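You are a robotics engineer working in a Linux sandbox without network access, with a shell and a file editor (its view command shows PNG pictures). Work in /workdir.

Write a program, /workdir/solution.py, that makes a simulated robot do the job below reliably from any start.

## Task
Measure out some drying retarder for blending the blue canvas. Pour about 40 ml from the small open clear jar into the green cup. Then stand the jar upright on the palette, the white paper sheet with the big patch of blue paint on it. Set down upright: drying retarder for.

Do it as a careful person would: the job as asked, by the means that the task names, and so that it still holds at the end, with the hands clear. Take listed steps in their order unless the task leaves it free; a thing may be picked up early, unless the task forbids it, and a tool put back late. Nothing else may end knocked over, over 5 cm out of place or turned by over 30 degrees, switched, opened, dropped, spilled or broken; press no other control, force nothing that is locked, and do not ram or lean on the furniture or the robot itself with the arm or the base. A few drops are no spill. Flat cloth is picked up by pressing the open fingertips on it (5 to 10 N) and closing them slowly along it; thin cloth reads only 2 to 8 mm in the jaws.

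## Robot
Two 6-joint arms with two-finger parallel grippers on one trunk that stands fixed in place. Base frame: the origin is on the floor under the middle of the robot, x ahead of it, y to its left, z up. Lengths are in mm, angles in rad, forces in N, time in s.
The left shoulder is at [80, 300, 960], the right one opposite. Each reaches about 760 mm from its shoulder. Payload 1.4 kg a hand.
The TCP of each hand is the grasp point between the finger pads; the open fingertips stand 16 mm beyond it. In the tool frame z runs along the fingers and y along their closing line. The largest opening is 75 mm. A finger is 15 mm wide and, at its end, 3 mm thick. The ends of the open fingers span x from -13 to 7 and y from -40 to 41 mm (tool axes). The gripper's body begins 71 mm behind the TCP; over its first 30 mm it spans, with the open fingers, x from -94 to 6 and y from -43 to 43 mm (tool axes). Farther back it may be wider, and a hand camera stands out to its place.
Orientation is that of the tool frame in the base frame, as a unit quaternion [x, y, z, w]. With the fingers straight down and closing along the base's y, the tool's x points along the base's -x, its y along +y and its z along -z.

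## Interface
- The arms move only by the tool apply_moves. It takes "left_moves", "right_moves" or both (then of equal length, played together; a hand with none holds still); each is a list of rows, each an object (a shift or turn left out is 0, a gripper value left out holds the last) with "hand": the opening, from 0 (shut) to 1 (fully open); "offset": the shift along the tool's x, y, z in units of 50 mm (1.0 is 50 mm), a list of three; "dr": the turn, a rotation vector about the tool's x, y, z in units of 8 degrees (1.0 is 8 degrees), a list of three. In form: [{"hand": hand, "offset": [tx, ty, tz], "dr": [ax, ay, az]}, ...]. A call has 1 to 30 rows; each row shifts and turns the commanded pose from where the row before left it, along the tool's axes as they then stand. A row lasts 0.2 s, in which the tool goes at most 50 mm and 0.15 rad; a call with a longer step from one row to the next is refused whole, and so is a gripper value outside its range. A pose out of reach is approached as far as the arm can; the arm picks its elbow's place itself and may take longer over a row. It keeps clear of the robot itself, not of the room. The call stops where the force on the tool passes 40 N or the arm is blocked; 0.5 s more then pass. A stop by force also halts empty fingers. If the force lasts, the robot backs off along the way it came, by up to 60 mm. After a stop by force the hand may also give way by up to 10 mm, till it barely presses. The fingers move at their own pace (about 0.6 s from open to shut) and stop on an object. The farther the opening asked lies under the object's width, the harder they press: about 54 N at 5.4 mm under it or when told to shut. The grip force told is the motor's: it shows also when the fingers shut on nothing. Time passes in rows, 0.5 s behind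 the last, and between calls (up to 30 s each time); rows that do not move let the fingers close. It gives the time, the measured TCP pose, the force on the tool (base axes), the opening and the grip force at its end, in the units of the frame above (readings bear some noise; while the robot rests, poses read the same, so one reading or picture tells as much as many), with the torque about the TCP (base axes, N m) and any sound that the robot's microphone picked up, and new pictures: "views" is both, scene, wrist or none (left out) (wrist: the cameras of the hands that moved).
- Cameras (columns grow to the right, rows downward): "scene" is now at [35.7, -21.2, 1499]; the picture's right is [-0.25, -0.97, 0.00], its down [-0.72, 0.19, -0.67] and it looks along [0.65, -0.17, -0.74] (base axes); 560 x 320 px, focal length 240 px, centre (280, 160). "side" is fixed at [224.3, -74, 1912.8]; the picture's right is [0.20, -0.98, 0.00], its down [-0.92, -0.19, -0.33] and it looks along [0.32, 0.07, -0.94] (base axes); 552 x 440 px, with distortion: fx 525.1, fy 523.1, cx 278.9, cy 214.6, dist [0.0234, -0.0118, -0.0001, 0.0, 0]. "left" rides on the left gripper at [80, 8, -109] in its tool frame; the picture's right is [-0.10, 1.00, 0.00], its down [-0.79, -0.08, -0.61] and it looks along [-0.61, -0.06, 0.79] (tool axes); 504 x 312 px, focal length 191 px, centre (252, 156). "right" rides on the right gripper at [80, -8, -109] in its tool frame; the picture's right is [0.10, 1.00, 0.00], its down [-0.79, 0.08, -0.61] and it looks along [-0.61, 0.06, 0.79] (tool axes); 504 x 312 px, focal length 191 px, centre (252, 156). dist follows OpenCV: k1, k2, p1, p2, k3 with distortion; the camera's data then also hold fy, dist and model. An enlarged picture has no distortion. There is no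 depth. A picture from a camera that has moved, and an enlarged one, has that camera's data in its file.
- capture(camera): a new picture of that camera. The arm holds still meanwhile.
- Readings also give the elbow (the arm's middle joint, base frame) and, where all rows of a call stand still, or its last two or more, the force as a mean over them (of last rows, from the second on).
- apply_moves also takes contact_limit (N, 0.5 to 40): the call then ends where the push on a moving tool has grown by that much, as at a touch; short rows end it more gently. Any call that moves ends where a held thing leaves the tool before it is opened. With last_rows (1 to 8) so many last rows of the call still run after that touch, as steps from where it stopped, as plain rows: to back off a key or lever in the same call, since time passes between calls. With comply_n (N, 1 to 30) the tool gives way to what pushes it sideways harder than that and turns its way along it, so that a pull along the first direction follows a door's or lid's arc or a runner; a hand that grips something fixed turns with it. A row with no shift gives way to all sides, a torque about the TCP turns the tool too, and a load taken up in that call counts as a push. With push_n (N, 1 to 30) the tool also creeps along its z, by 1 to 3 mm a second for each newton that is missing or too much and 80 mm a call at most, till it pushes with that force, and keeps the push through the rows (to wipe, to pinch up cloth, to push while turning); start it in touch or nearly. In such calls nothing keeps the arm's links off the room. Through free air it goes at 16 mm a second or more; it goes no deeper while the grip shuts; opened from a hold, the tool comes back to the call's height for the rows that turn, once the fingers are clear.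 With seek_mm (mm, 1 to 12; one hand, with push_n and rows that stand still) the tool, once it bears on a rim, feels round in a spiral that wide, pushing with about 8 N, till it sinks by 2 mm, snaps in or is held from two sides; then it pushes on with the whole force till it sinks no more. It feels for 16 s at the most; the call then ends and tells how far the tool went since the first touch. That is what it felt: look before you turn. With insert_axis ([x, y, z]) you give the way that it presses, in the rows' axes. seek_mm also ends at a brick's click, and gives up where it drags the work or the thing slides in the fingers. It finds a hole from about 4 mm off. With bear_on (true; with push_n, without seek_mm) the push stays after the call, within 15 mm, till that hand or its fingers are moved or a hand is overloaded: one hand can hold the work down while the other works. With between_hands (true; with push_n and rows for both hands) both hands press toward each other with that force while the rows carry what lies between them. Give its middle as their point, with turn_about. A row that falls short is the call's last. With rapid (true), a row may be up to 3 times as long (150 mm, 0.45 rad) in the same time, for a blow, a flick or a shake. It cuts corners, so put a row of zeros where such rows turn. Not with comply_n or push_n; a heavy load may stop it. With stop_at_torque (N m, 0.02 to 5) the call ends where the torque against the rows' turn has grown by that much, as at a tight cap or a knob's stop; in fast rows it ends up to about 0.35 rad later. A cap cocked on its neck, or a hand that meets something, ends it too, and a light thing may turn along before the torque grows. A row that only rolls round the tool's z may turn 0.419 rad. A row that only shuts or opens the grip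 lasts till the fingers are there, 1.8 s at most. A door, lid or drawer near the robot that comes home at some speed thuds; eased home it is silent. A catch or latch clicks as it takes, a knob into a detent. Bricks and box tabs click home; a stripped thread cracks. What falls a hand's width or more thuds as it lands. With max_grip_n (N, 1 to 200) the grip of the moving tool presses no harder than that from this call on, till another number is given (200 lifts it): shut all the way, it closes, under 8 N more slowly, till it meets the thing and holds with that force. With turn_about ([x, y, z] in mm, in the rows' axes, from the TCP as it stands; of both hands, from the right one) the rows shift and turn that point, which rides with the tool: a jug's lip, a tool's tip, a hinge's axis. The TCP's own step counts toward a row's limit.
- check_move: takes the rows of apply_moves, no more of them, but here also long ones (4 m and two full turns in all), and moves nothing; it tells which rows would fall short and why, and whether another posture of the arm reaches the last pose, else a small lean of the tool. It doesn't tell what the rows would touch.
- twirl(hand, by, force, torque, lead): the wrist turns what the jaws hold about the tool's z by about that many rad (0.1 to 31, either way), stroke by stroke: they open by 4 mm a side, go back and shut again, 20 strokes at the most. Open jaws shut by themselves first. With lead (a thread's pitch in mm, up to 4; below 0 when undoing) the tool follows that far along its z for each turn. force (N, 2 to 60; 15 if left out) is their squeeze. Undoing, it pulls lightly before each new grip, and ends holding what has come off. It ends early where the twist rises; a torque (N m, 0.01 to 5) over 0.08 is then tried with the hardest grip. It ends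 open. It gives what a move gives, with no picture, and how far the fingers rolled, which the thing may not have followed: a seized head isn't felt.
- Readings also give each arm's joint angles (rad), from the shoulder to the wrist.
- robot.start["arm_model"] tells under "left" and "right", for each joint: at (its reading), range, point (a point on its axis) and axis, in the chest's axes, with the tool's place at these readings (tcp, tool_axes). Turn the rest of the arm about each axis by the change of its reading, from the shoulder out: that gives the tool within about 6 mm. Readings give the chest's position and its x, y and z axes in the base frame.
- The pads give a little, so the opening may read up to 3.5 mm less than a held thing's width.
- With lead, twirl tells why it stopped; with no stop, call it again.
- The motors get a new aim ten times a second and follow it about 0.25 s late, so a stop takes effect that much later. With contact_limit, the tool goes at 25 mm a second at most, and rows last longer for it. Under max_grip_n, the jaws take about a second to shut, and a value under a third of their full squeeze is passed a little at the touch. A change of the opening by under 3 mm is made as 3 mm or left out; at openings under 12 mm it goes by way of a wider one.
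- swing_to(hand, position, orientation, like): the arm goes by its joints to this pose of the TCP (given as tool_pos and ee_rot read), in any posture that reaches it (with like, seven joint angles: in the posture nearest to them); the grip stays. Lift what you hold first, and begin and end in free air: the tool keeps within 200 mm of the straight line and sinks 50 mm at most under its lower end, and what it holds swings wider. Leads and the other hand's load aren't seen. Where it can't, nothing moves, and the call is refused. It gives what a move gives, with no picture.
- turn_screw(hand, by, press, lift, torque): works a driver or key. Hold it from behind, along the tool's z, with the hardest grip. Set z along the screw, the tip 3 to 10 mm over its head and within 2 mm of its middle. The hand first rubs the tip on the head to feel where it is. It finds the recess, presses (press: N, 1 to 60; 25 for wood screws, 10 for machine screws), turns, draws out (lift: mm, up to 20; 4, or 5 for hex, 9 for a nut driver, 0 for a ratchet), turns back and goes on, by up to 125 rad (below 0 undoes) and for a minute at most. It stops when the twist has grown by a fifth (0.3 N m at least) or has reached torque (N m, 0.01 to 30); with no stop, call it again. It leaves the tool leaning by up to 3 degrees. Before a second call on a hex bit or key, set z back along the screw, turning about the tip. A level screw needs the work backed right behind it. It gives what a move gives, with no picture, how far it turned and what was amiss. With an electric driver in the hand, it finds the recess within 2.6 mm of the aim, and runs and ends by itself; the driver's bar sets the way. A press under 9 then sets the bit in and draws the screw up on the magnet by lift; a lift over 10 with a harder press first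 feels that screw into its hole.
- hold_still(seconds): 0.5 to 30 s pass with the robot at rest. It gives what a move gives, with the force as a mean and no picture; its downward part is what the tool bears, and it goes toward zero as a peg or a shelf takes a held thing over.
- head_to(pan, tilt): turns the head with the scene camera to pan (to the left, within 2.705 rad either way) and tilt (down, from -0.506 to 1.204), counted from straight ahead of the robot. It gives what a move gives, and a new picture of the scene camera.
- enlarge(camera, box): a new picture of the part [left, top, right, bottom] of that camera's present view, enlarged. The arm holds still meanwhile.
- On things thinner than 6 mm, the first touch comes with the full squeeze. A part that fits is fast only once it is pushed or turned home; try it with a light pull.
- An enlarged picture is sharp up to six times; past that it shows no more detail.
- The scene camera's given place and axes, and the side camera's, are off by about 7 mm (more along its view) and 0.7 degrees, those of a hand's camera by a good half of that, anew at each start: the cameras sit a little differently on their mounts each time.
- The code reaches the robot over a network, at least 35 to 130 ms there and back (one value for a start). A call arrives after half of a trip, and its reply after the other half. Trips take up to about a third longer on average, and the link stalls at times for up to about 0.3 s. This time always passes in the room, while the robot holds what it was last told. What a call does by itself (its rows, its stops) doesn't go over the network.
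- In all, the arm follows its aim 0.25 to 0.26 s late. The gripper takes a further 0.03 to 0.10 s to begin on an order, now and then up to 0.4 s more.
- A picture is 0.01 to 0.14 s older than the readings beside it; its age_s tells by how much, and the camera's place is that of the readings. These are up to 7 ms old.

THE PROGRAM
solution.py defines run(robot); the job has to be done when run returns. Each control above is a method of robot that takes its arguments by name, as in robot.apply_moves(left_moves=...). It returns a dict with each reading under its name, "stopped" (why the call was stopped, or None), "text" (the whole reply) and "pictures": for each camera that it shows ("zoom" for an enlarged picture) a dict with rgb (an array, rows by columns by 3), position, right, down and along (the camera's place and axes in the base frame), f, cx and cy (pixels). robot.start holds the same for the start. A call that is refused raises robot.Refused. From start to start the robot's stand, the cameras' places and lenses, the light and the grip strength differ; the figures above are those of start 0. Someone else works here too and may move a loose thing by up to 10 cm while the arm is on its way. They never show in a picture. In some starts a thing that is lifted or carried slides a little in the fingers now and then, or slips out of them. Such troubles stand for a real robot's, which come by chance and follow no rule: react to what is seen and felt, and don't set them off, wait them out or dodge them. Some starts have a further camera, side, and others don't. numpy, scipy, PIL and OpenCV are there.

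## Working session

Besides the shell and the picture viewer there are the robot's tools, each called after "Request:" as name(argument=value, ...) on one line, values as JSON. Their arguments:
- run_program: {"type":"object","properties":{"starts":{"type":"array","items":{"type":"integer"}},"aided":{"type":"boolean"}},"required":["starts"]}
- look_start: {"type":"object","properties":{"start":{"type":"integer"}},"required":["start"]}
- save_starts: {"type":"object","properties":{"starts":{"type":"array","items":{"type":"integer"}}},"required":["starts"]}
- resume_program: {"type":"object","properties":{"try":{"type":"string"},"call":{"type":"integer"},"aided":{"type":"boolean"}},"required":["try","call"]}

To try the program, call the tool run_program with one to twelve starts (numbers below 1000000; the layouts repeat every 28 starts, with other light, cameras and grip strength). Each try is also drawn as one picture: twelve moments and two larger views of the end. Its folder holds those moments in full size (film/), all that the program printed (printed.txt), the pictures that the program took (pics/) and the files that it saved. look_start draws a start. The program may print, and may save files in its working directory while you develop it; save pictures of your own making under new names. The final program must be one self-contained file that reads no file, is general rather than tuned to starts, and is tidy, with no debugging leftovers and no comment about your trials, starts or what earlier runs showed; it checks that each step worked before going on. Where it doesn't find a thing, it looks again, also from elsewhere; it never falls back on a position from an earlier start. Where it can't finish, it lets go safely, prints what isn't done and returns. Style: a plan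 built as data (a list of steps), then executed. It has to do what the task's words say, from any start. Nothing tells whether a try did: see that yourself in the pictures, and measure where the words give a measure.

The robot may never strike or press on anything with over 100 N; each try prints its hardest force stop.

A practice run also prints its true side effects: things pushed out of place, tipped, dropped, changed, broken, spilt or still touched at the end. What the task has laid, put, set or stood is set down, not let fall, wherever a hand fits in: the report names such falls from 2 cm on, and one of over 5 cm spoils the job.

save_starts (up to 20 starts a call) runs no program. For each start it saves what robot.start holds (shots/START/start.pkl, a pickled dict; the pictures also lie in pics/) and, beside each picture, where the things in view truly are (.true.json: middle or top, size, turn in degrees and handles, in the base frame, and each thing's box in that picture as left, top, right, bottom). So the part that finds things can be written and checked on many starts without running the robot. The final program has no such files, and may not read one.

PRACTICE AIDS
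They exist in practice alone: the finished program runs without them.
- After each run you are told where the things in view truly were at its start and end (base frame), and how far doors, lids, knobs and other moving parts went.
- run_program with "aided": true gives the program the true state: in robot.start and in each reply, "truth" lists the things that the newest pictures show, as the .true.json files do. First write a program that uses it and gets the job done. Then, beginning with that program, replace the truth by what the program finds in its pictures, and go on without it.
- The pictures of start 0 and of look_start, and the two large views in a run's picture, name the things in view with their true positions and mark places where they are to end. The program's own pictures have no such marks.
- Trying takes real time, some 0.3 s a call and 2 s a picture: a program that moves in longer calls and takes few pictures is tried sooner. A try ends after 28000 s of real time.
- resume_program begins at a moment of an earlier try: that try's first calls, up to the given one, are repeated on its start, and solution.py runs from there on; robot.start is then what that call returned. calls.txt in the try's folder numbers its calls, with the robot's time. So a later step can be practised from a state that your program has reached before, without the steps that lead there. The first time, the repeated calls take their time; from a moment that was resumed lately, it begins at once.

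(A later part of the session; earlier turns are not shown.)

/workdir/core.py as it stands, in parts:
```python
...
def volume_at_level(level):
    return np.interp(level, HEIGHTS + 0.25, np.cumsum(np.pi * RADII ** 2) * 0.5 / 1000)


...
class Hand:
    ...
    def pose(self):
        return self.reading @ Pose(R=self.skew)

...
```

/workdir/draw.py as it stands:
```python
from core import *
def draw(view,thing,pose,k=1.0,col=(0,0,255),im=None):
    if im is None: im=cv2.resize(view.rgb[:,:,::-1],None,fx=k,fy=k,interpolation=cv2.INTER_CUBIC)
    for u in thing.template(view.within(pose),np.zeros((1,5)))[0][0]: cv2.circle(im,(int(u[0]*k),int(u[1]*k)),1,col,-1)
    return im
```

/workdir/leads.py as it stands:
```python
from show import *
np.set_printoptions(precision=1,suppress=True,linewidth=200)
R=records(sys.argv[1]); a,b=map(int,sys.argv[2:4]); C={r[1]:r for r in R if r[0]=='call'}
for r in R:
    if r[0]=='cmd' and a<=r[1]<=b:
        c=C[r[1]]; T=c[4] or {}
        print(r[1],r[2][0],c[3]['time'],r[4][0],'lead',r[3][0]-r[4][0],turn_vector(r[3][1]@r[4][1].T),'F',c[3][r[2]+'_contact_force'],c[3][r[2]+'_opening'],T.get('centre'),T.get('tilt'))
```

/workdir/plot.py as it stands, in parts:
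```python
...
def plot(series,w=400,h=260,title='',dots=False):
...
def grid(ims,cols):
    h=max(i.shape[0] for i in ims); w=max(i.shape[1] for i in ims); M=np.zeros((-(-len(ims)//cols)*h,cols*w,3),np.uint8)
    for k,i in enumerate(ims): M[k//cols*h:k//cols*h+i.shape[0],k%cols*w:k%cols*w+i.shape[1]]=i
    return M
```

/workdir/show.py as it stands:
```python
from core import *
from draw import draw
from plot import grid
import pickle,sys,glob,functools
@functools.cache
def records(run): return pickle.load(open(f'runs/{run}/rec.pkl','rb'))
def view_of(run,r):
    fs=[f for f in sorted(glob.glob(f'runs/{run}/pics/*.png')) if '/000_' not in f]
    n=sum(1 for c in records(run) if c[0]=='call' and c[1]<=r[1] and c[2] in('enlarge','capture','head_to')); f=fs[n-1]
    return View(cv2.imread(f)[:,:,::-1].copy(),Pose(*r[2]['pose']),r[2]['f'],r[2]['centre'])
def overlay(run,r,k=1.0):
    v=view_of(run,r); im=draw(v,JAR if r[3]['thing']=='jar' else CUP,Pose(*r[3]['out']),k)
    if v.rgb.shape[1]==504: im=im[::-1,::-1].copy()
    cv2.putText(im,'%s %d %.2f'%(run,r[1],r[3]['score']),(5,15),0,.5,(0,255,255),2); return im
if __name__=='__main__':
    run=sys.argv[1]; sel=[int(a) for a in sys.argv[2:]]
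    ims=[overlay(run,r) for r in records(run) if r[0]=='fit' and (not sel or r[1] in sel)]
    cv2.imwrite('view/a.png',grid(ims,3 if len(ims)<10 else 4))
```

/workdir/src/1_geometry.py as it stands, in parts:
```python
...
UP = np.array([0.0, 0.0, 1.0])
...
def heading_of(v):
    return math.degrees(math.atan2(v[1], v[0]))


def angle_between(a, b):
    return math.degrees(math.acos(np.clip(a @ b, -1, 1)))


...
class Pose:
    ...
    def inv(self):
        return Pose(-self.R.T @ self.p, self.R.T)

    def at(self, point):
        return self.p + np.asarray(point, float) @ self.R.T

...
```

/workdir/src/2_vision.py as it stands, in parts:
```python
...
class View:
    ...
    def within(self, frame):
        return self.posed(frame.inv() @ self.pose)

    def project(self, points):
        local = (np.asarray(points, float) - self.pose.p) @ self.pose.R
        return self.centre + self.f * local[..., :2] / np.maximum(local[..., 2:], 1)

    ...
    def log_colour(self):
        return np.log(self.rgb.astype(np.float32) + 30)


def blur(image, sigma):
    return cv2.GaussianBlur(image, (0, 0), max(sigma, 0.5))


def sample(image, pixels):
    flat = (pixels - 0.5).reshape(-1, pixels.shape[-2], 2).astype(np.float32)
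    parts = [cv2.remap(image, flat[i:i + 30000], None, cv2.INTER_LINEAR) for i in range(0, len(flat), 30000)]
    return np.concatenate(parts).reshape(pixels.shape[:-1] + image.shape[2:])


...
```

View /workdir/view/a.png

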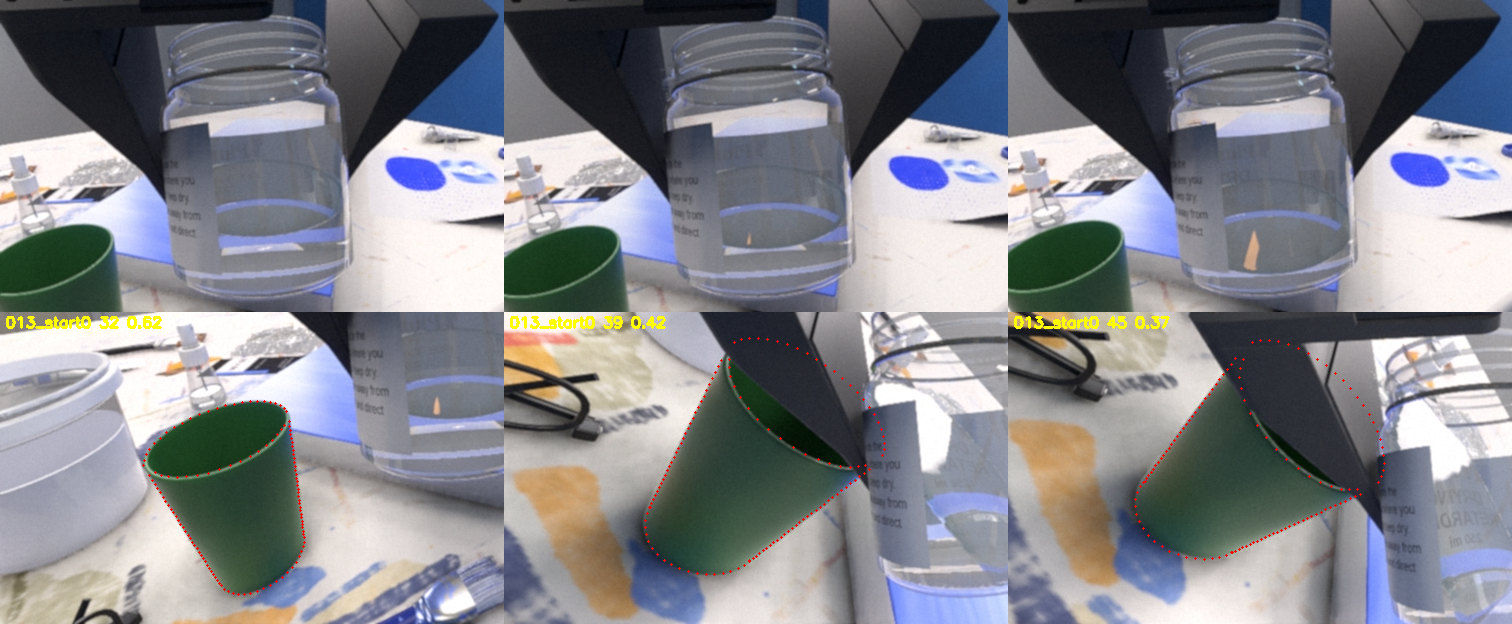

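Request:
run_program(starts=[1,2,3,4,8], aided=true)

```text
start 1: the program ran to its end; ended at 33 s after 27 calls; force stops 0; side effects: none; picture: runs/014_start1/film.png
truly, at the start (base frame, mm): drying retarder jar middle [493.0, -19.0, 901.0], turned 82.0 degrees; mixing cup middle [530.0, 300.0, 910.0], turned 90.0 degrees; palette sheet middle [595.0, -224.0, 862.0], its own corners [[773.0, -262.0, 860.0], [572.0, -43.0, 860.0], [426.0, -187.0, 896.0], [618.0, -404.0, 860.0]], 100% lying open; blue flat brush middle [440.0, 289.0, 866.0], turned -94.0 degrees; blue flat brush bristles middle [433.0, 184.0, 864.0], turned to 0.3 degrees (shut 0.0, open 55.0); reading glasses middle [473.0, 409.0, 876.0], turned 139.0 degrees; drying retarder jar lid middle [565.0, -419.0, 867.0], turned 90.0 degrees; glasses right arm middle [477.0, 421.0, 865.0], turned to 0.0 degrees (shut 0.0, open 87.0); glasses left arm middle [491.0, 421.0, 865.0], turned to -0.0 degrees (shut 0.0, open 77.0); clear dust cap middle [662.0, -370.0, 876.0], turned 90.0 degrees; titanium white tube cap middle [725.0, -386.0, 880.0], turned 78.0 degrees; titanium white paint tube middle [707.0, -448.0, 871.0], turned 78.0 degrees; rinse water tub middle [645.0, 431.0, 919.0], turned 147.0 degrees
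truly, at the end (base frame, mm): drying retarder jar middle [482.0, -23.0, 901.0], turned 80.0 degrees; mixing cup middle [530.0, 300.0, 910.0], turned 90.0 degrees; palette sheet middle [595.0, -224.0, 862.0], its own corners [[773.0, -262.0, 860.0], [572.0, -43.0, 860.0], [426.0, -187.0, 896.0], [618.0, -404.0, 860.0]], 100% lying open; blue flat brush bristles middle [433.0, 184.0, 864.0], turned to 0.3 degrees (shut 0.0, open 55.0); drying retarder jar lid middle [565.0, -419.0, 867.0], turned 90.0 degrees; blue flat brush middle [440.0, 289.0, 866.0], turned -94.0 degrees; blue canvas middle [778.0, 0.0, 878.0], turned 131.0 degrees; clear dust cap middle [662.0, -370.0, 876.0], turned 90.0 degrees; titanium white paint tube middle [707.0, -448.0, 871.0], turned 78.0 degrees; titanium white tube cap middle [725.0, -386.0, 880.0], turned 78.0 degrees; reading glasses middle [473.0, 409.0, 876.0], turned 139.0 degrees
truly, parts that move: blue flat brush bristles turns from 0 (shut) to 55 (open) degrees: 0.3 at the start, 0.3 to 0.3 on the way, 0.3 at the end; glasses right arm turns from 0 (shut) to 87 (open) degrees: 0 at the start, 0 to 0 on the way, 0 at the end; glasses left arm turns from 0 (shut) to 77 (open) degrees: -0 at the start, -0 to -0 on the way, -0 at the end
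survey 10 vol 95.7 jar [496.5 -13.6 849.9] spot [ 525.6 -182.5  862.6] [493.0, -19.0, 901.0]
take_jar 26 tcp in jar [ 5.6 -0.4 34.9] skew [-0.5 -2.3  0.7] mount [-1.5  4.8 -4. ] sag [-24.2  -2.1 -12.8] open 65.4
  | 27 stopped in row 4 (left hand): the held thing left the tool; the commanded pose is now the measured one
ENDED pour 27 the jar slipped out of the fingers
t 32.6

start 2: the program ran to its end; ended at 169 s after 127 calls; force stops 0; side effects: none; picture: runs/014_start2/film.png
truly, at the start (base frame, mm): drying retarder jar middle [493.0, -69.0, 901.0], turned 82.0 degrees; mixing cup middle [530.0, 250.0, 910.0], turned 90.0 degrees; palette sheet middle [595.0, -274.0, 862.0], its own corners [[773.0, -312.0, 860.0], [572.0, -93.0, 860.0], [426.0, -237.0, 896.0], [618.0, -454.0, 860.0]], 100% lying open; blue flat brush middle [440.0, 239.0, 866.0], turned -94.0 degrees; reading glasses middle [473.0, 359.0, 876.0], turned 139.0 degrees; glasses left arm middle [491.0, 371.0, 865.0], turned to -0.0 degrees (shut 0.0, open 77.0); blue flat brush bristles middle [433.0, 134.0, 864.0], turned to 0.3 degrees (shut 0.0, open 55.0); drying retarder jar lid middle [565.0, -469.0, 867.0], turned 90.0 degrees; clear dust cap middle [662.0, -420.0, 876.0], turned 90.0 degrees; rinse water tub middle [645.0, 381.0, 919.0], turned 147.0 degrees; titanium white tube cap middle [725.0, -436.0, 880.0], turned 78.0 degrees; titanium white paint tube middle [707.0, -498.0, 871.0], turned 78.0 degrees
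truly, at the end (base frame, mm): drying retarder jar middle [545.0, -243.0, 901.0], turned 62.0 degrees; mixing cup middle [530.0, 251.0, 910.0], turned 89.0 degrees; palette sheet middle [595.0, -274.0, 862.0], its own corners [[773.0, -313.0, 860.0], [573.0, -93.0, 860.0], [427.0, -237.0, 898.0], [618.0, -454.0, 860.0]], 100% lying open; reading glasses middle [473.0, 359.0, 876.0], turned 139.0 degrees; glasses right arm middle [477.0, 371.0, 865.0], turned to 0.0 degrees (shut 0.0, open 87.0); glasses left arm middle [491.0, 371.0, 865.0], turned to -0.0 degrees (shut 0.0, open 77.0); drying retarder jar lid middle [565.0, -469.0, 867.0], turned 90.0 degrees; blue flat brush middle [440.0, 239.0, 866.0], turned -94.0 degrees; rinse water tub middle [645.0, 381.0, 919.0], turned 147.0 degrees; clear dust cap middle [662.0, -420.0, 876.0], turned 89.0 degrees; blue flat brush bristles middle [433.0, 134.0, 864.0], turned to 0.3 degrees (shut 0.0, open 55.0); titanium white paint tube middle [707.0, -498.0, 871.0], turned 78.0 degrees; titanium white tube cap middle [725.0, -436.0, 880.0], turned 78.0 degrees
truly, parts that move: glasses left arm turns from 0 (shut) to 77 (open) degrees: -0 at the start, -0 to -0 on the way, -0 at the end; blue flat brush bristles turns from 0 (shut) to 55 (open) degrees: 0.3 at the start, 0.3 to 0.3 on the way, 0.3 at the end; glasses right arm turns from 0 (shut) to 87 (open) degrees: 0 at the start, 0 to 0 on the way, 0 at the end; mist bottle button slides from 0 (shut) to 6 (open) mm: -0 at the start, -0 to -0 on the way, -0 at the end
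survey 10 vol 89.5 jar [493.1 -74.5 869.6] spot [ 537.5 -250.   867.3] [493.0, -69.0, 901.0]
take_jar 29 tcp in jar [ 5.5 -0.7 33.4] skew [-2.9  0.8  3.7] mount [ 4.1  1.2 -2.3] sag [-13.8  -1.4  -4.4] open 65.5
   probe 41 read 56.0 bycup 56.4 both 57.1 true 56 sc 0.40 0.38 lip [ -0.9  -9.1 140.3]
   probe 47 read 69.2 bycup 70.3 both 70.0 true 69 sc 0.35 0.36 lip [  0.4 -12.3 138.1]
   probe 59 read 55.9 bycup 56.4 both 55.9 true 55 sc 0.43 0.39 lip [  0.5  -9.5 145.7]
   probe 65 read 74.4 bycup 75.0 both 75.2 true 74 sc 0.32 0.37 lip [  2.1 -14.3 125. ]
survey 89 vol 60.0 jar [492.  -76.1 870. ] spot [ 538.1 -250.4  866.8] [492.0, -71.0, 901.0]
take_jar 111 tcp in jar [ 2.9  0.9 34.3] skew [-0.4  1.1  0.2] mount [-3.9  0.9  0.3] sag [-3.5  1.7 -3.2] open 65.8
survey 127 vol 168.1 jar [ 545.4 -249.3  867.9] spot [ 566.9 -231.6  867.6] [545.0, -243.0, 901.0]
t 168.0

start 3: the program ran to its end; ended at 166 s after 121 calls; force stops 0; side effects: none; picture: runs/014_start3/film.png
truly, at the start (base frame, mm): drying retarder jar middle [543.0, -119.0, 901.0], turned 82.0 degrees; mixing cup middle [580.0, 200.0, 910.0], turned 90.0 degrees; palette sheet middle [645.0, -324.0, 862.0], its own corners [[823.0, -362.0, 860.0], [622.0, -143.0, 860.0], [476.0, -287.0, 896.0], [668.0, -504.0, 860.0]], 100% lying open; reading glasses middle [523.0, 309.0, 876.0], turned 139.0 degrees; glasses right arm middle [527.0, 321.0, 865.0], turned to 0.0 degrees (shut 0.0, open 87.0); glasses left arm middle [541.0, 321.0, 865.0], turned to -0.0 degrees (shut 0.0, open 77.0); blue flat brush middle [490.0, 189.0, 866.0], turned -94.0 degrees; blue flat brush bristles middle [483.0, 84.0, 864.0], turned to 0.3 degrees (shut 0.0, open 55.0); rinse water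 tub middle [695.0, 331.0, 919.0], turned 147.0 degrees; drying retarder jar lid middle [615.0, -519.0, 867.0], turned 90.0 degrees; clear dust cap middle [712.0, -470.0, 876.0], turned 90.0 degrees; titanium white tube cap middle [775.0, -486.0, 880.0], turned 78.0 degrees; titanium white paint tube middle [757.0, -548.0, 871.0], turned 78.0 degrees; mist bottle middle [836.0, 242.0, 897.0], turned -20.0 degrees; mist bottle pump head middle [836.0, 242.0, 907.0], turned -20.0 degrees; mist bottle button middle [836.0, 242.0, 957.0], slid to -0.0 (shut 0.0, open 6.0)
truly, at the end (base frame, mm): drying retarder jar middle [583.0, -290.0, 901.0], turned 62.0 degrees; mixing cup middle [580.0, 200.0, 910.0], turned 90.0 degrees; palette sheet middle [646.0, -323.0, 861.0], its own corners [[823.0, -360.0, 860.0], [621.0, -143.0, 860.0], [474.0, -287.0, 891.0], [670.0, -503.0, 860.0]], 100% lying open; reading glasses middle [523.0, 309.0, 876.0], turned 139.0 degrees; glasses right arm middle [527.0, 321.0, 865.0], turned to 0.0 degrees (shut 0.0, open 87.0); glasses left arm middle [541.0, 321.0, 865.0], turned to -0.0 degrees (shut 0.0, open 77.0); drying retarder jar lid middle [615.0, -519.0, 867.0], turned 90.0 degrees; blue flat brush middle [490.0, 189.0, 866.0], turned -94.0 degrees; rinse water tub middle [695.0, 331.0, 919.0], turned 147.0 degrees; clear dust cap middle [713.0, -470.0, 876.0], turned 88.0 degrees; blue flat brush bristles middle [483.0, 84.0, 864.0], turned to 0.3 degrees (shut 0.0, open 55.0)
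truly, parts that move: glasses right arm turns from 0 (shut) to 87 (open) degrees: 0 at the start, 0 to 0 on the way, 0 at the end; glasses left arm turns from 0 (shut) to 77 (open) degrees: -0 at the start, -0 to -0 on the way, -0 at the end; blue flat brush bristles turns from 0 (shut) to 55 (open) degrees: 0.3 at the start, 0.3 to 0.3 on the way, 0.3 at the end; mist bottle button slides from 0 (shut) to 6 (open) mm: -0 at the start, -0 to -0 on the way, -0 at the end
survey 10 vol 82.6 jar [ 538.7 -116.   853.1] spot [ 569.7 -284.6  856.5] [543.0, -119.0, 901.0]
take_jar 30 tcp in jar [ 6.  -0.8 34.9] skew [-0.3  4.1  0.4] mount [ 5.2 -2.5 -4.9] sag [-28.7  -2.7 -16.6] open 65.3
   probe 42 read 57.7 bycup 57.5 both 56.9 true 57 sc 0.45 0.42 lip [  2.8 -13.6 148.1]
   probe 47 read 71.0 bycup 71.6 both 70.6 true 70 sc 0.32 0.39 lip [  3.3 -13.5 137. ]
   probe 59 read 57.9 bycup 57.7 both 58.1 true 57 sc 0.44 0.42 lip [  2.9 -13.8 150.5]
   probe 64 read 76.1 bycup 76.4 both 76.9 true 76 sc 0.30 0.41 lip [  0.  -14.5 141.2]
survey 89 vol 50.1 jar [ 543.7 -117.9  852. ] spot [ 569.6 -284.5  856.7] [547.0, -121.0, 901.0]
take_jar 104 tcp in jar [ 4.9  0.7 35.2] skew [ 1.1 -4.  -0.8] mount [-0.9  0.8  4.3] sag [-14.3  -0.5 -14.7] open 65.8
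survey 121 vol 164.8 jar [ 578.  -288.3  847.6] spot [ 593.3 -266.8  856.2] [583.0, -290.0, 901.0]
t 165.1

start 4: the program ran to its end; ended at 167 s after 118 calls; force stops 0; side effects: none; picture: runs/014_start4/film.png
truly, at the start (base frame, mm): drying retarder jar middle [493.0, -19.0, 901.0], turned 82.0 degrees; mixing cup middle [530.0, 300.0, 910.0], turned 90.0 degrees; palette sheet middle [595.0, -224.0, 862.0], its own corners [[773.0, -262.0, 860.0], [572.0, -43.0, 860.0], [426.0, -187.0, 896.0], [618.0, -404.0, 860.0]], 100% lying open; blue flat brush middle [440.0, 289.0, 866.0], turned -94.0 degrees; blue flat brush bristles middle [433.0, 184.0, 864.0], turned to 0.3 degrees (shut 0.0, open 55.0); reading glasses middle [473.0, 409.0, 876.0], turned 139.0 degrees; drying retarder jar lid middle [565.0, -419.0, 867.0], turned 90.0 degrees; glasses right arm middle [477.0, 421.0, 865.0], turned to 0.0 degrees (shut 0.0, open 87.0); glasses left arm middle [491.0, 421.0, 865.0], turned to -0.0 degrees (shut 0.0, open 77.0); clear dust cap middle [662.0, -370.0, 876.0], turned 90.0 degrees; titanium white tube cap middle [725.0, -386.0, 880.0], turned 78.0 degrees; titanium white paint tube middle [707.0, -448.0, 871.0], turned 78.0 degrees; rinse water tub middle [645.0, 431.0, 919.0], turned 147.0 degrees
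truly, at the end (base frame, mm): drying retarder jar middle [536.0, -189.0, 901.0], turned 59.0 degrees; mixing cup middle [530.0, 300.0, 910.0], turned 90.0 degrees; palette sheet middle [595.0, -224.0, 861.0], its own corners [[773.0, -262.0, 860.0], [572.0, -43.0, 860.0], [424.0, -186.0, 892.0], [618.0, -404.0, 860.0]], 100% lying open; reading glasses middle [473.0, 409.0, 876.0], turned 139.0 degrees; glasses right arm middle [477.0, 421.0, 865.0], turned to 0.0 degrees (shut 0.0, open 87.0); glasses left arm middle [491.0, 421.0, 865.0], turned to -0.0 degrees (shut 0.0, open 77.0); blue flat brush middle [440.0, 289.0, 866.0], turned -94.0 degrees; drying retarder jar lid middle [565.0, -419.0, 867.0], turned 90.0 degrees; rinse water tub middle [645.0, 431.0, 919.0], turned 147.0 degrees; blue flat brush bristles middle [433.0, 184.0, 864.0], turned to 0.3 degrees (shut 0.0, open 55.0); clear dust cap middle [662.0, -370.0, 876.0], turned 90.0 degrees; titanium white paint tube middle [707.0, -448.0, 871.0], turned 78.0 degrees; titanium white tube cap middle [725.0, -386.0, 880.0], turned 78.0 degrees
truly, parts that move: blue flat brush bristles turns from 0 (shut) to 55 (open) degrees: 0.3 at the start, 0.3 to 0.3 on the way, 0.3 at the end; glasses right arm turns from 0 (shut) to 87 (open) degrees: 0 at the start, 0 to 0 on the way, 0 at the end; glasses left arm turns from 0 (shut) to 77 (open) degrees: -0 at the start, -0 to -0 on the way, -0 at the end; mist bottle button slides from 0 (shut) to 6 (open) mm: -0 at the start, -0 to -0 on the way, -0 at the end
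survey 10 vol 100.3 jar [488.1  -2.9 856.7] spot [ 520.7 -174.2  868. ] [493.0, -19.0, 901.0]
take_jar 26 tcp in jar [ 7.5 -0.2 34.4] skew [ 1.  -0.3 -1.3] mount [-3.2  1.6 -1.8] sag [-23.9  -1.5 -12. ] open 65.4
   probe 38 read 53.6 bycup 54.7 both 54.8 true 55 sc 0.47 0.45 lip [  4.5  -8.  152.8]
   probe 44 read 66.6 bycup 67.8 both 67.9 true 68 sc 0.40 0.42 lip [  3.8  -8.8 139. ]
   probe 54 read 53.5 bycup 54.5 both 54.7 true 55 sc 0.47 0.45 lip [  4.   -9.  151.7]
   probe 60 read 71.3 bycup 72.1 both 71.6 true 73 sc 0.36 0.41 lip [  4.2 -10.7 139.2]
survey 84 vol 61.9 jar [488.6  -7.5 861. ] spot [ 520.1 -173.9  868.6] [497.0, -24.0, 901.0]
take_jar 99 tcp in jar [ 5.7  0.6 36.4] skew [ 0.2 -1.5 -0.2] mount [ 1.5  4.  -2.4] sag [-15.7  -0.8 -12.5] open 64.0
survey 118 vol 166.5 jar [ 527.7 -172.3  861.1] spot [ 550.8 -152.4  868.7] [536.0, -189.0, 901.0]
t 166.1

start 8: the program ran to its end; ended at 159 s after 112 calls; force stops 0; side effects: none; picture: runs/014_start8/film.png
truly, at the start (base frame, mm): drying retarder jar middle [443.0, -19.0, 901.0], turned 82.0 degrees; mixing cup middle [480.0, 300.0, 910.0], turned 90.0 degrees; palette sheet middle [545.0, -224.0, 862.0], its own corners [[723.0, -262.0, 860.0], [522.0, -43.0, 860.0], [376.0, -187.0, 896.0], [568.0, -404.0, 860.0]], 100% lying open; blue flat brush middle [390.0, 289.0, 866.0], turned -94.0 degrees; blue flat brush bristles middle [383.0, 184.0, 864.0], turned to 0.3 degrees (shut 0.0, open 55.0); reading glasses middle [423.0, 409.0, 876.0], turned 139.0 degrees; drying retarder jar lid middle [515.0, -419.0, 867.0], turned 90.0 degrees; glasses right arm middle [427.0, 421.0, 865.0], turned to 0.0 degrees (shut 0.0, open 87.0); glasses left arm middle [441.0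, 421.0, 865.0], turned to -0.0 degrees (shut 0.0, open 77.0); clear dust cap middle [612.0, -370.0, 876.0], turned 90.0 degrees; titanium white tube cap middle [675.0, -386.0, 880.0], turned 78.0 degrees; titanium white paint tube middle [657.0, -448.0, 871.0], turned 78.0 degrees; rinse water tub middle [595.0, 431.0, 919.0], turned 147.0 degrees; mist bottle middle [736.0, 342.0, 897.0], turned -20.0 degrees; mist bottle pump head middle [736.0, 342.0, 907.0], turned -20.0 degrees; mist bottle button middle [736.0, 342.0, 957.0], slid to -0.0 (shut 0.0, open 6.0)
truly, at the end (base frame, mm): drying retarder jar middle [498.0, -194.0, 901.0], turned 68.0 degrees; mixing cup middle [480.0, 300.0, 910.0], turned 90.0 degrees; palette sheet middle [545.0, -224.0, 862.0], its own corners [[723.0, -263.0, 860.0], [523.0, -43.0, 860.0], [376.0, -187.0, 897.0], [568.0, -404.0, 860.0]], 100% lying open; reading glasses middle [423.0, 409.0, 876.0], turned 139.0 degrees; glasses right arm middle [427.0, 421.0, 865.0], turned to 0.0 degrees (shut 0.0, open 87.0); glasses left arm middle [441.0, 421.0, 865.0], turned to -0.0 degrees (shut 0.0, open 77.0); drying retarder jar lid middle [515.0, -419.0, 867.0], turned 90.0 degrees; blue flat brush middle [390.0, 289.0, 866.0], turned -94.0 degrees; rinse water tub middle [595.0, 431.0, 919.0], turned 147.0 degrees; blue flat brush bristles middle [383.0, 184.0, 864.0], turned to 0.3 degrees (shut 0.0, open 55.0); clear dust cap middle [612.0, -370.0, 876.0], turned 89.0 degrees; titanium white paint tube middle [657.0, -448.0, 871.0], turned 78.0 degrees; titanium white tube cap middle [675.0, -386.0, 880.0], turned 78.0 degrees; mist bottle button middle [736.0, 342.0, 957.0], slid to -0.0 (shut 0.0, open 6.0); mist bottle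 pump head middle [736.0, 342.0, 907.0], turned -20.0 degrees
truly, parts that move: blue flat brush bristles turns from 0 (shut) to 55 (open) degrees: 0.3 at the start, 0.3 to 0.3 on the way, 0.3 at the end; glasses right arm turns from 0 (shut) to 87 (open) degrees: 0 at the start, 0 to 0 on the way, 0 at the end; glasses left arm turns from 0 (shut) to 77 (open) degrees: -0 at the start, -0 to -0 on the way, -0 at the end; mist bottle button slides from 0 (shut) to 6 (open) mm: -0 at the start, -0 to -0 on the way, -0 at the end
survey 10 vol 96.3 jar [441.5 -15.4 853.9] spot [ 483.9 -189.1  855. ] [443.0, -19.0, 901.0]
take_jar 25 tcp in jar [ 6.5 -0.6 34.9] skew [-0.9 -2.   1. ] mount [ 0.3  1.1 -0.3] sag [-19.6  -0.4  -7.9] open 65.5
   probe 36 read 54.6 bycup 55.0 both 54.8 true 55 sc 0.42 0.39 lip [  0.6  -4.2 151.9]
   probe 41 read 67.4 bycup 67.9 both 67.8 true 67 sc 0.32 0.35 lip [ -0.9  -5.5 136.5]
   probe 51 read 54.5 bycup 55.3 both 56.0 true 55 sc 0.43 0.34 lip [ -0.9  -4.1 149.3]
   probe 58 read 72.5 bycup 73.3 both 73.4 true 73 sc 0.33 0.35 lip [ -0.   -5.5 137.8]
survey 78 vol 58.6 jar [447.5 -17.7 852.8] spot [ 484.1 -189.4  854.7] [448.0, -22.0, 901.0]
take_jar 96 tcp in jar [ 9.6  0.7 41.5] skew [ 1.7 -2.3 -1.2] mount [-3.5 -2.4  6.9] sag [-13.6   1.7 -12. ] open 64.1
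survey 112 vol 165.8 jar [ 494.6 -188.6  858.3] spot [ 513.4 -170.6  855.6] [498.0, -194.0, 901.0]
t 157.7
```

```bash
cd /workdir; python3 leads.py 014_start1 20 27; echo; python3 leads.py 014_start8 86 108; python3 - <<'E'
from show import *
np.set_printoptions(precision=1,suppress=True,linewidth=200)
for run in ('014_start8','014_start4'):
  print(run,[(r[1],round(r[3]['score'],2),(Pose(*r[3]['guess']).inv()@Pose(*r[3]['out'])).p.round(1).tolist()) for r in records(run) if r[0]=='fit' and r[3]['thing']=='jar' and r[1]>84 and r[1]<110])
E
```

```text
20 l 25.5 [501.9 -20.6 891.7] lead [ 1.4 -0.6 -4.6] [ 0.5  0.4 -0.1] F [-5.5, 3.4, 0.2] 74.9 [493.0, -19.0, 901.0] 0
22 l 27.3 [502.2 -21.  892. ] lead [ 1.1 -0.2 -4.9] [ 0.3  0.3 -0. ] F [-2.9, 2.1, 1.0] 65.4 [492.0, -20.0, 901.0] 0
24 l 29.4 [497.4 -16.4 912.7] lead [ 5.9 -4.8 19.4] [-1.5 -2.3  0.1] F [-5.0, 4.0, -3.9] 65.4 [488.0, -17.0, 921.0] 3
25 l 30.9 [502.  -20.6 935.4] lead [ 6.  -5.6 21.3] [-1.7 -2.7  0.1] F [-3.4, 3.9, -3.8] 65.4 [493.0, -20.0, 943.0] 1
27 l 32.6 [ 473.9   -0.2 1020.9] lead [0. 0. 0.] [0. 0. 0.] F [1.3, -1.0, -0.9] 0.0 [482.0, -23.0, 901.0] 0

86 r 129.7 [429.6 -44.7 901.3] lead [ 1.6 -0.2 -1.8] [-0.2  0.5  0.1] F [-5.1, -3.1, -1.0] 75.1 [448.0, -22.0, 901.0] 0
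87 r 130.5 [429.2 -45.1 895.3] lead [ 0.9 -0.6 -2.8] [-0.2  0.4 -0.2] F [-6.7, -3.4, -2.0] 75.1 [448.0, -22.0, 901.0] 0
89 r 131.8 [454.2 -24.6 893.8] lead [ 1.6  0.5 -3.6] [-0.2  0.2 -0.1] F [-6.4, -5.7, -0.7] 75.1 [450.0, -22.0, 901.0] 0
91 r 132.9 [456.5 -19.9 892.2] lead [-0.   1.1 -3.1] [-0.6  0.2 -0.2] F [-6.1, -5.5, -1.9] 75.1 [450.0, -22.0, 901.0] 0
92 r 134.4 [456.5 -19.2 892.3] lead [-0.   0.4 -3.2] [-0.3  0.3  0.1] F [-1.8, -1.2, 1.0] 65.0 [452.0, -23.0, 901.0] 0
94 r 137.1 [453.3 -22.  923. ] lead [ 3.2  3.2 11.1] [ 0.8 -1.5  0.1] F [2.7, 1.0, -0.6] 64.1 [446.0, -28.0, 914.0] 0
95 r 138.1 [455.1 -20.8 934.6] lead [ 4.   4.6 14. ] [ 1.3 -1.8 -0. ] F [1.9, 0.8, -1.3] 64.1 [447.0, -26.0, 925.0] 1
97 r 141.2 [ 497.3 -188.3  961.4] lead [ 3.3 -0.2 13.3] [ 0.8 -1.9 -0.1] F [3.5, 1.8, -2.5] 64.1 [486.0, -191.0, 954.0] 1
99 r 143.1 [ 496.9 -191.6  940.7] lead [ 3.9 -1.1 -0.1] [ 0.2 -0.5 -0. ] F [-2.0, 0.2, 0.7] 64.1 [486.0, -194.0, 934.0] 1
100 r 144.1 [ 497.  -191.5  928.3] lead [ 4.1 -2.1 -1.2] [ 0.  -0.2  0. ] F [-0.4, 0.4, 1.3] 64.1 [486.0, -194.0, 921.0] 0
101 r 145.7 [ 499.5 -193.2  910.3] lead [ 1.8 -1.4 -2.2] [-0.1 -0.1  0.2] F [-0.4, 0.3, 0.8] 63.8 [487.0, -196.0, 903.0] 1
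102 r 147.5 [ 500.6 -193.3  908.1] lead [ -5.3  -3.9 -17.1] [-0.6  2.5  0.2] F [-2.9, 0.0, 4.7] 63.8 [488.0, -196.0, 901.0] 1
103 r 148.7 [ 509.  -191.4  907.9] lead [-13.7  -5.8 -24.9] [-1.1  4.5  0. ] F [-1.9, 0.5, 4.6] 63.8 [497.0, -194.0, 902.0] 0
104 r 149.8 [ 510.1 -190.8  908.1] lead [-14.8  -6.4 -17.1] [-1.2  4.5 -0.4] F [-1.0, -0.3, 1.0] 63.8 [498.0, -194.0, 901.0] 1
105 r 150.8 [ 499.7 -193.7  901.6] lead [ -4.4  -3.5 -10.6] [-0.6  2.  -0.2] F [-0.8, 1.6, 1.8] 74.8 [498.0, -194.0, 901.0] 0
106 r 153.2 [ 425.4 -212.8  929.1] lead [-2.9 -2.2  1.9] [-0.2  0.1 -0. ] F [3.7, 1.4, 0.6] 74.8 [498.0, -194.0, 901.0] 0
107 r 154.2 [ 420.9 -214.1  978.5] lead [ 1.6 -0.9  8.4] [ 0.1 -1.  -0. ] F [-0.5, 0.1, -2.4] 74.8 [498.0, -194.0, 901.0] 0
108 r 156.6 [ 342.2 -449.7 1058.9] lead [-0.6 -1.2 -0.5] [-0.1 -0.5  0. ] F [3.3, 0.0, 0.3] 74.8 [498.0, -194.0, 901.0] 0
014_start8 [(85, 0.42, [2.8, -1.6, 0.1]), (88, 0.47, [-2.0, 3.1, -0.3]), (90, 0.45, [2.4, 2.8, -0.1]), (93, 0.48, [0.4, -1.8, 0.3]), (96, 0.22, [-2.0, -0.6, -8.2]), (98, 0.45, [0.7, 0.5, -8.9])]
014_start4 [(86, 0.46, [-5.3, -19.6, -2.0]), (89, 0.48, [4.7, -2.1, -0.9]), (92, 0.47, [-3.1, 2.9, 0.9]), (94, 0.46, [-0.1, 1.5, -0.2]), (96, 0.47, [-0.1, -1.9, 0.2]), (99, 0.45, [1.8, -0.2, 0.0]), (102, 0.43, [-0.4, -0.0, 0.0])]
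```

```bash
cd /workdir; cat > t16.py <<'E'
from show import *
from plot import plot
np.set_printoptions(precision=1,suppress=True,linewidth=200)
RUNS={'013_start0':(89.1,55.4),'014_start2':(89.5,60),'014_start3':(82.6,50.1),'014_start4':(100.3,61.9),'014_start8':(96.3,58.6)}
def inspections(run):
    return [r for r in records(run) if r[0]=='fit' and r[3]['thing']=='jar' and r[3]['search'][0]==10 and 14<angle_between(UP,r[3]['out'][1][:,2])<26]
if __name__=='__main__':
  ims=[]
  for k in (0,2):
   for mode in (0,1):
    for run in RUNS:
        r=inspections(run)[k]; v=view_of(run,r); P=Pose(*r[3]['out']); L=blur(v.log_colour(),1)
        t=L@np.float32([-.5,1,-.5]); u=v.project(P.at(28*UP)).astype(int)
        im=np.clip(v.rgb[:,:,::-1]*1.5,0,255).astype(np.uint8) if mode==0 else cv2.cvtColor(np.clip(128+3000*(t-np.median(t[u[1]-60:u[1]+60,u[0]-60:u[0]+60])),0,255).astype(np.uint8),cv2.COLOR_GRAY2BGR)
        ims.append(cv2.resize(im[max(0,u[1]-85):u[1]+85,u[0]-110:u[0]+110][::-1,::-1],(352,272),interpolation=cv2.INTER_CUBIC))
  cv2.imwrite('view/a.png',grid(ims,5))
E
python3 t16.py
```

```text
(no output)
```

View /workdir/view/a.png

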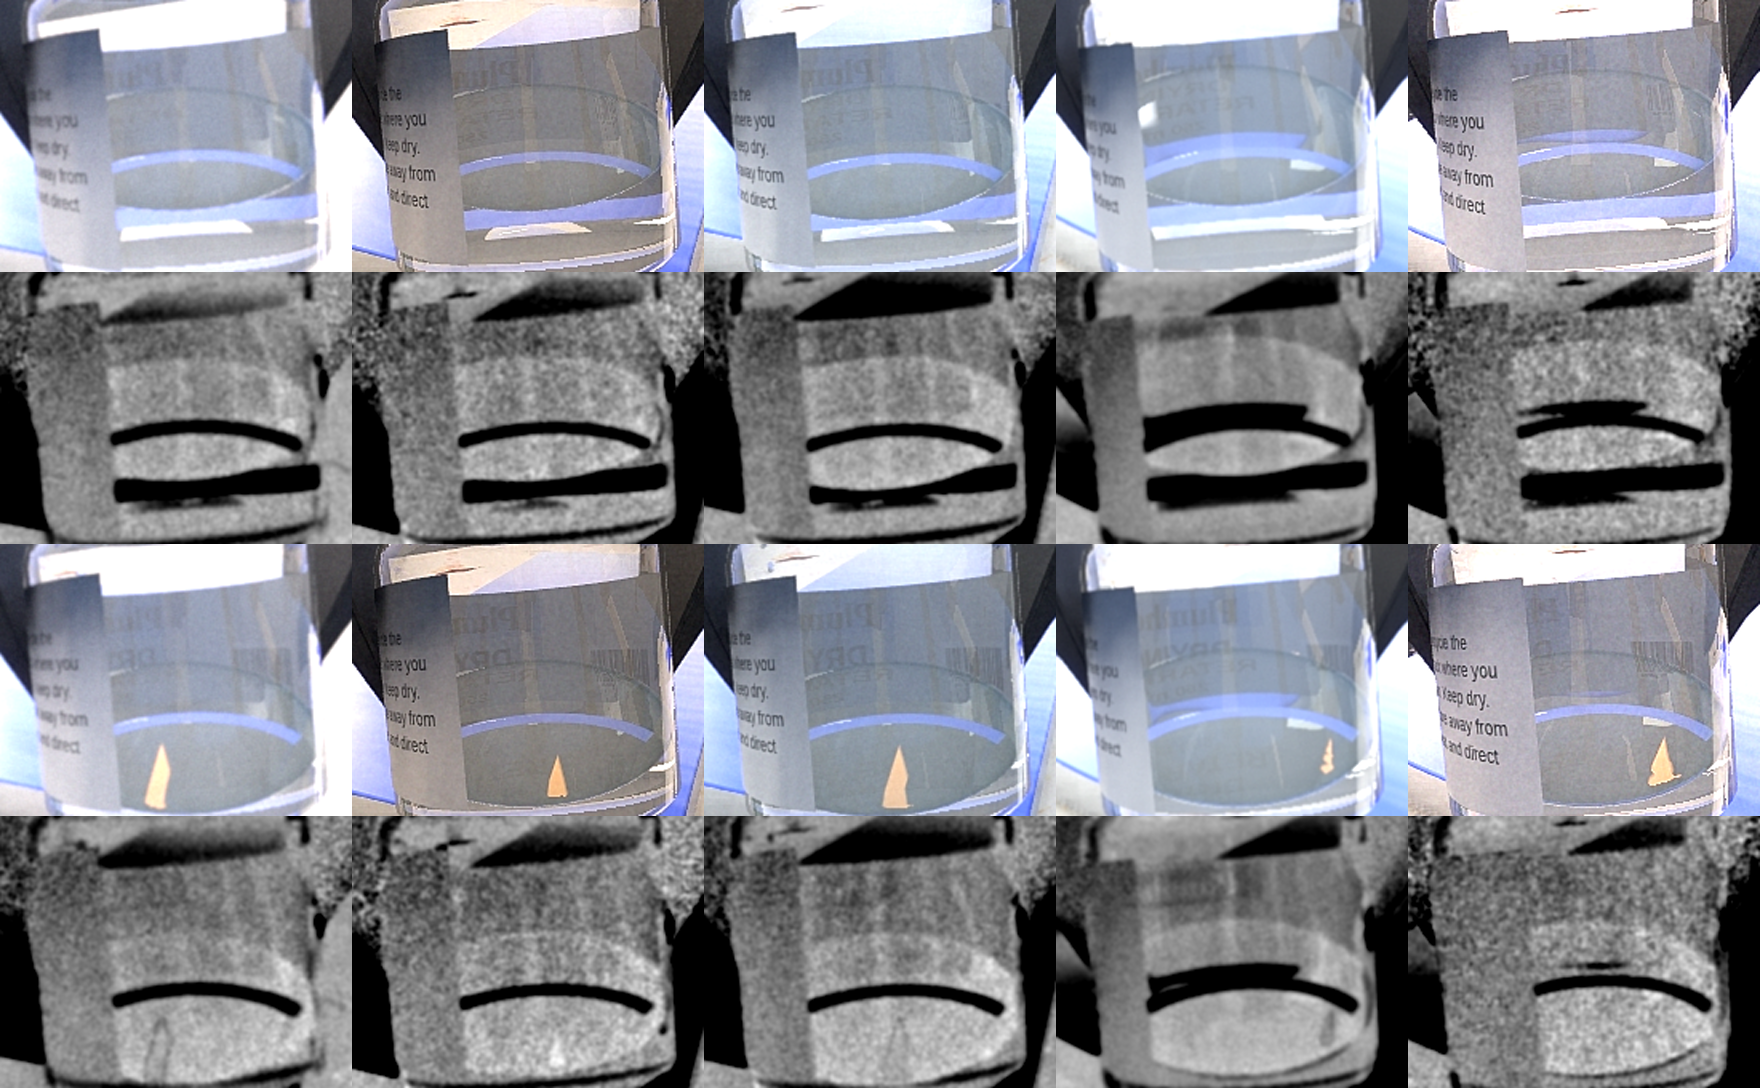

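```bash
cd /workdir; cat > t17.py <<'E'
from t16 import *
def profile(v,P,arc,r=32.3,z=np.arange(8,50,.1)):
    up=P.R.T@UP; w=v.within(P); a=np.radians(heading_of(w.pose.p)+np.arange(*arc,.5)); ring=r*np.c_[np.cos(a),np.sin(a),0*a]; ring[:,2]=-(ring@up)/up[2]
    return z,sample(blur(v.log_colour(),.6),w.project(ring+z[:,None,None]*UP))
ims=[]
for run,hv in RUNS.items():
    out=[];ser=[];ser2=[]
    for r in inspections(run):
        v=view_of(run,r); P=Pose(*r[3]['out']); z,S=profile(v,P,(135,200))
        t=S@np.float32([-.5,1,-.5]); t=cv2.blur(t,(15,9)); d=np.zeros_like(t); d[10:-10]=t[:-20]-t[20:]; c=np.tanh(d/.015).mean(1)
        g=cv2.blur(S.mean(2),(15,3)); l=np.zeros_like(g); l[7:-7]=(g[:-14]+g[14:])/2-g[7:-7]; l=np.tanh(l/.03).mean(1)
        m=(z>13)&(z<38); out.append((z[m][c[m].argmax()],z[m][l[m].argmax()])); ser.append((z,c)); ser2.append((z,l))
    out=volume_at_level(np.array(out)); print(run,hv,round(hv[0]-hv[1],1),out[:,0],round(out[0,0]-out[2,0],1),out[:,1],round(out[0,1]-out[2,1],1)); ims+=[plot(ser,title=run),plot(ser2)]
cv2.imwrite('view/a.png',grid(ims[0::2]+ims[1::2],5))
E
python3 t17.py
```

```text
013_start0 (89.1, 55.4) 33.7 [86.2 78.  53.1] 33.1 [83.6 74.  50.8] 32.8
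014_start2 (89.5, 60) 29.5 [86.5 77.3 57.7] 28.8 [84.9 74.  54.4] 30.5
014_start3 (82.6, 50.1) 32.5 [84.2 70.8 52.7] 31.5 [81.9 68.8 50.1] 31.8
014_start4 (100.3, 61.9) 38.4 [100.6  81.9  62.9] 37.7 [97.6 79.3 60. ] 37.7
014_start8 (96.3, 58.6) 37.7 [97.3 84.5 60.9] 36.4 [95.3 81.3 58.6] 36.7
```

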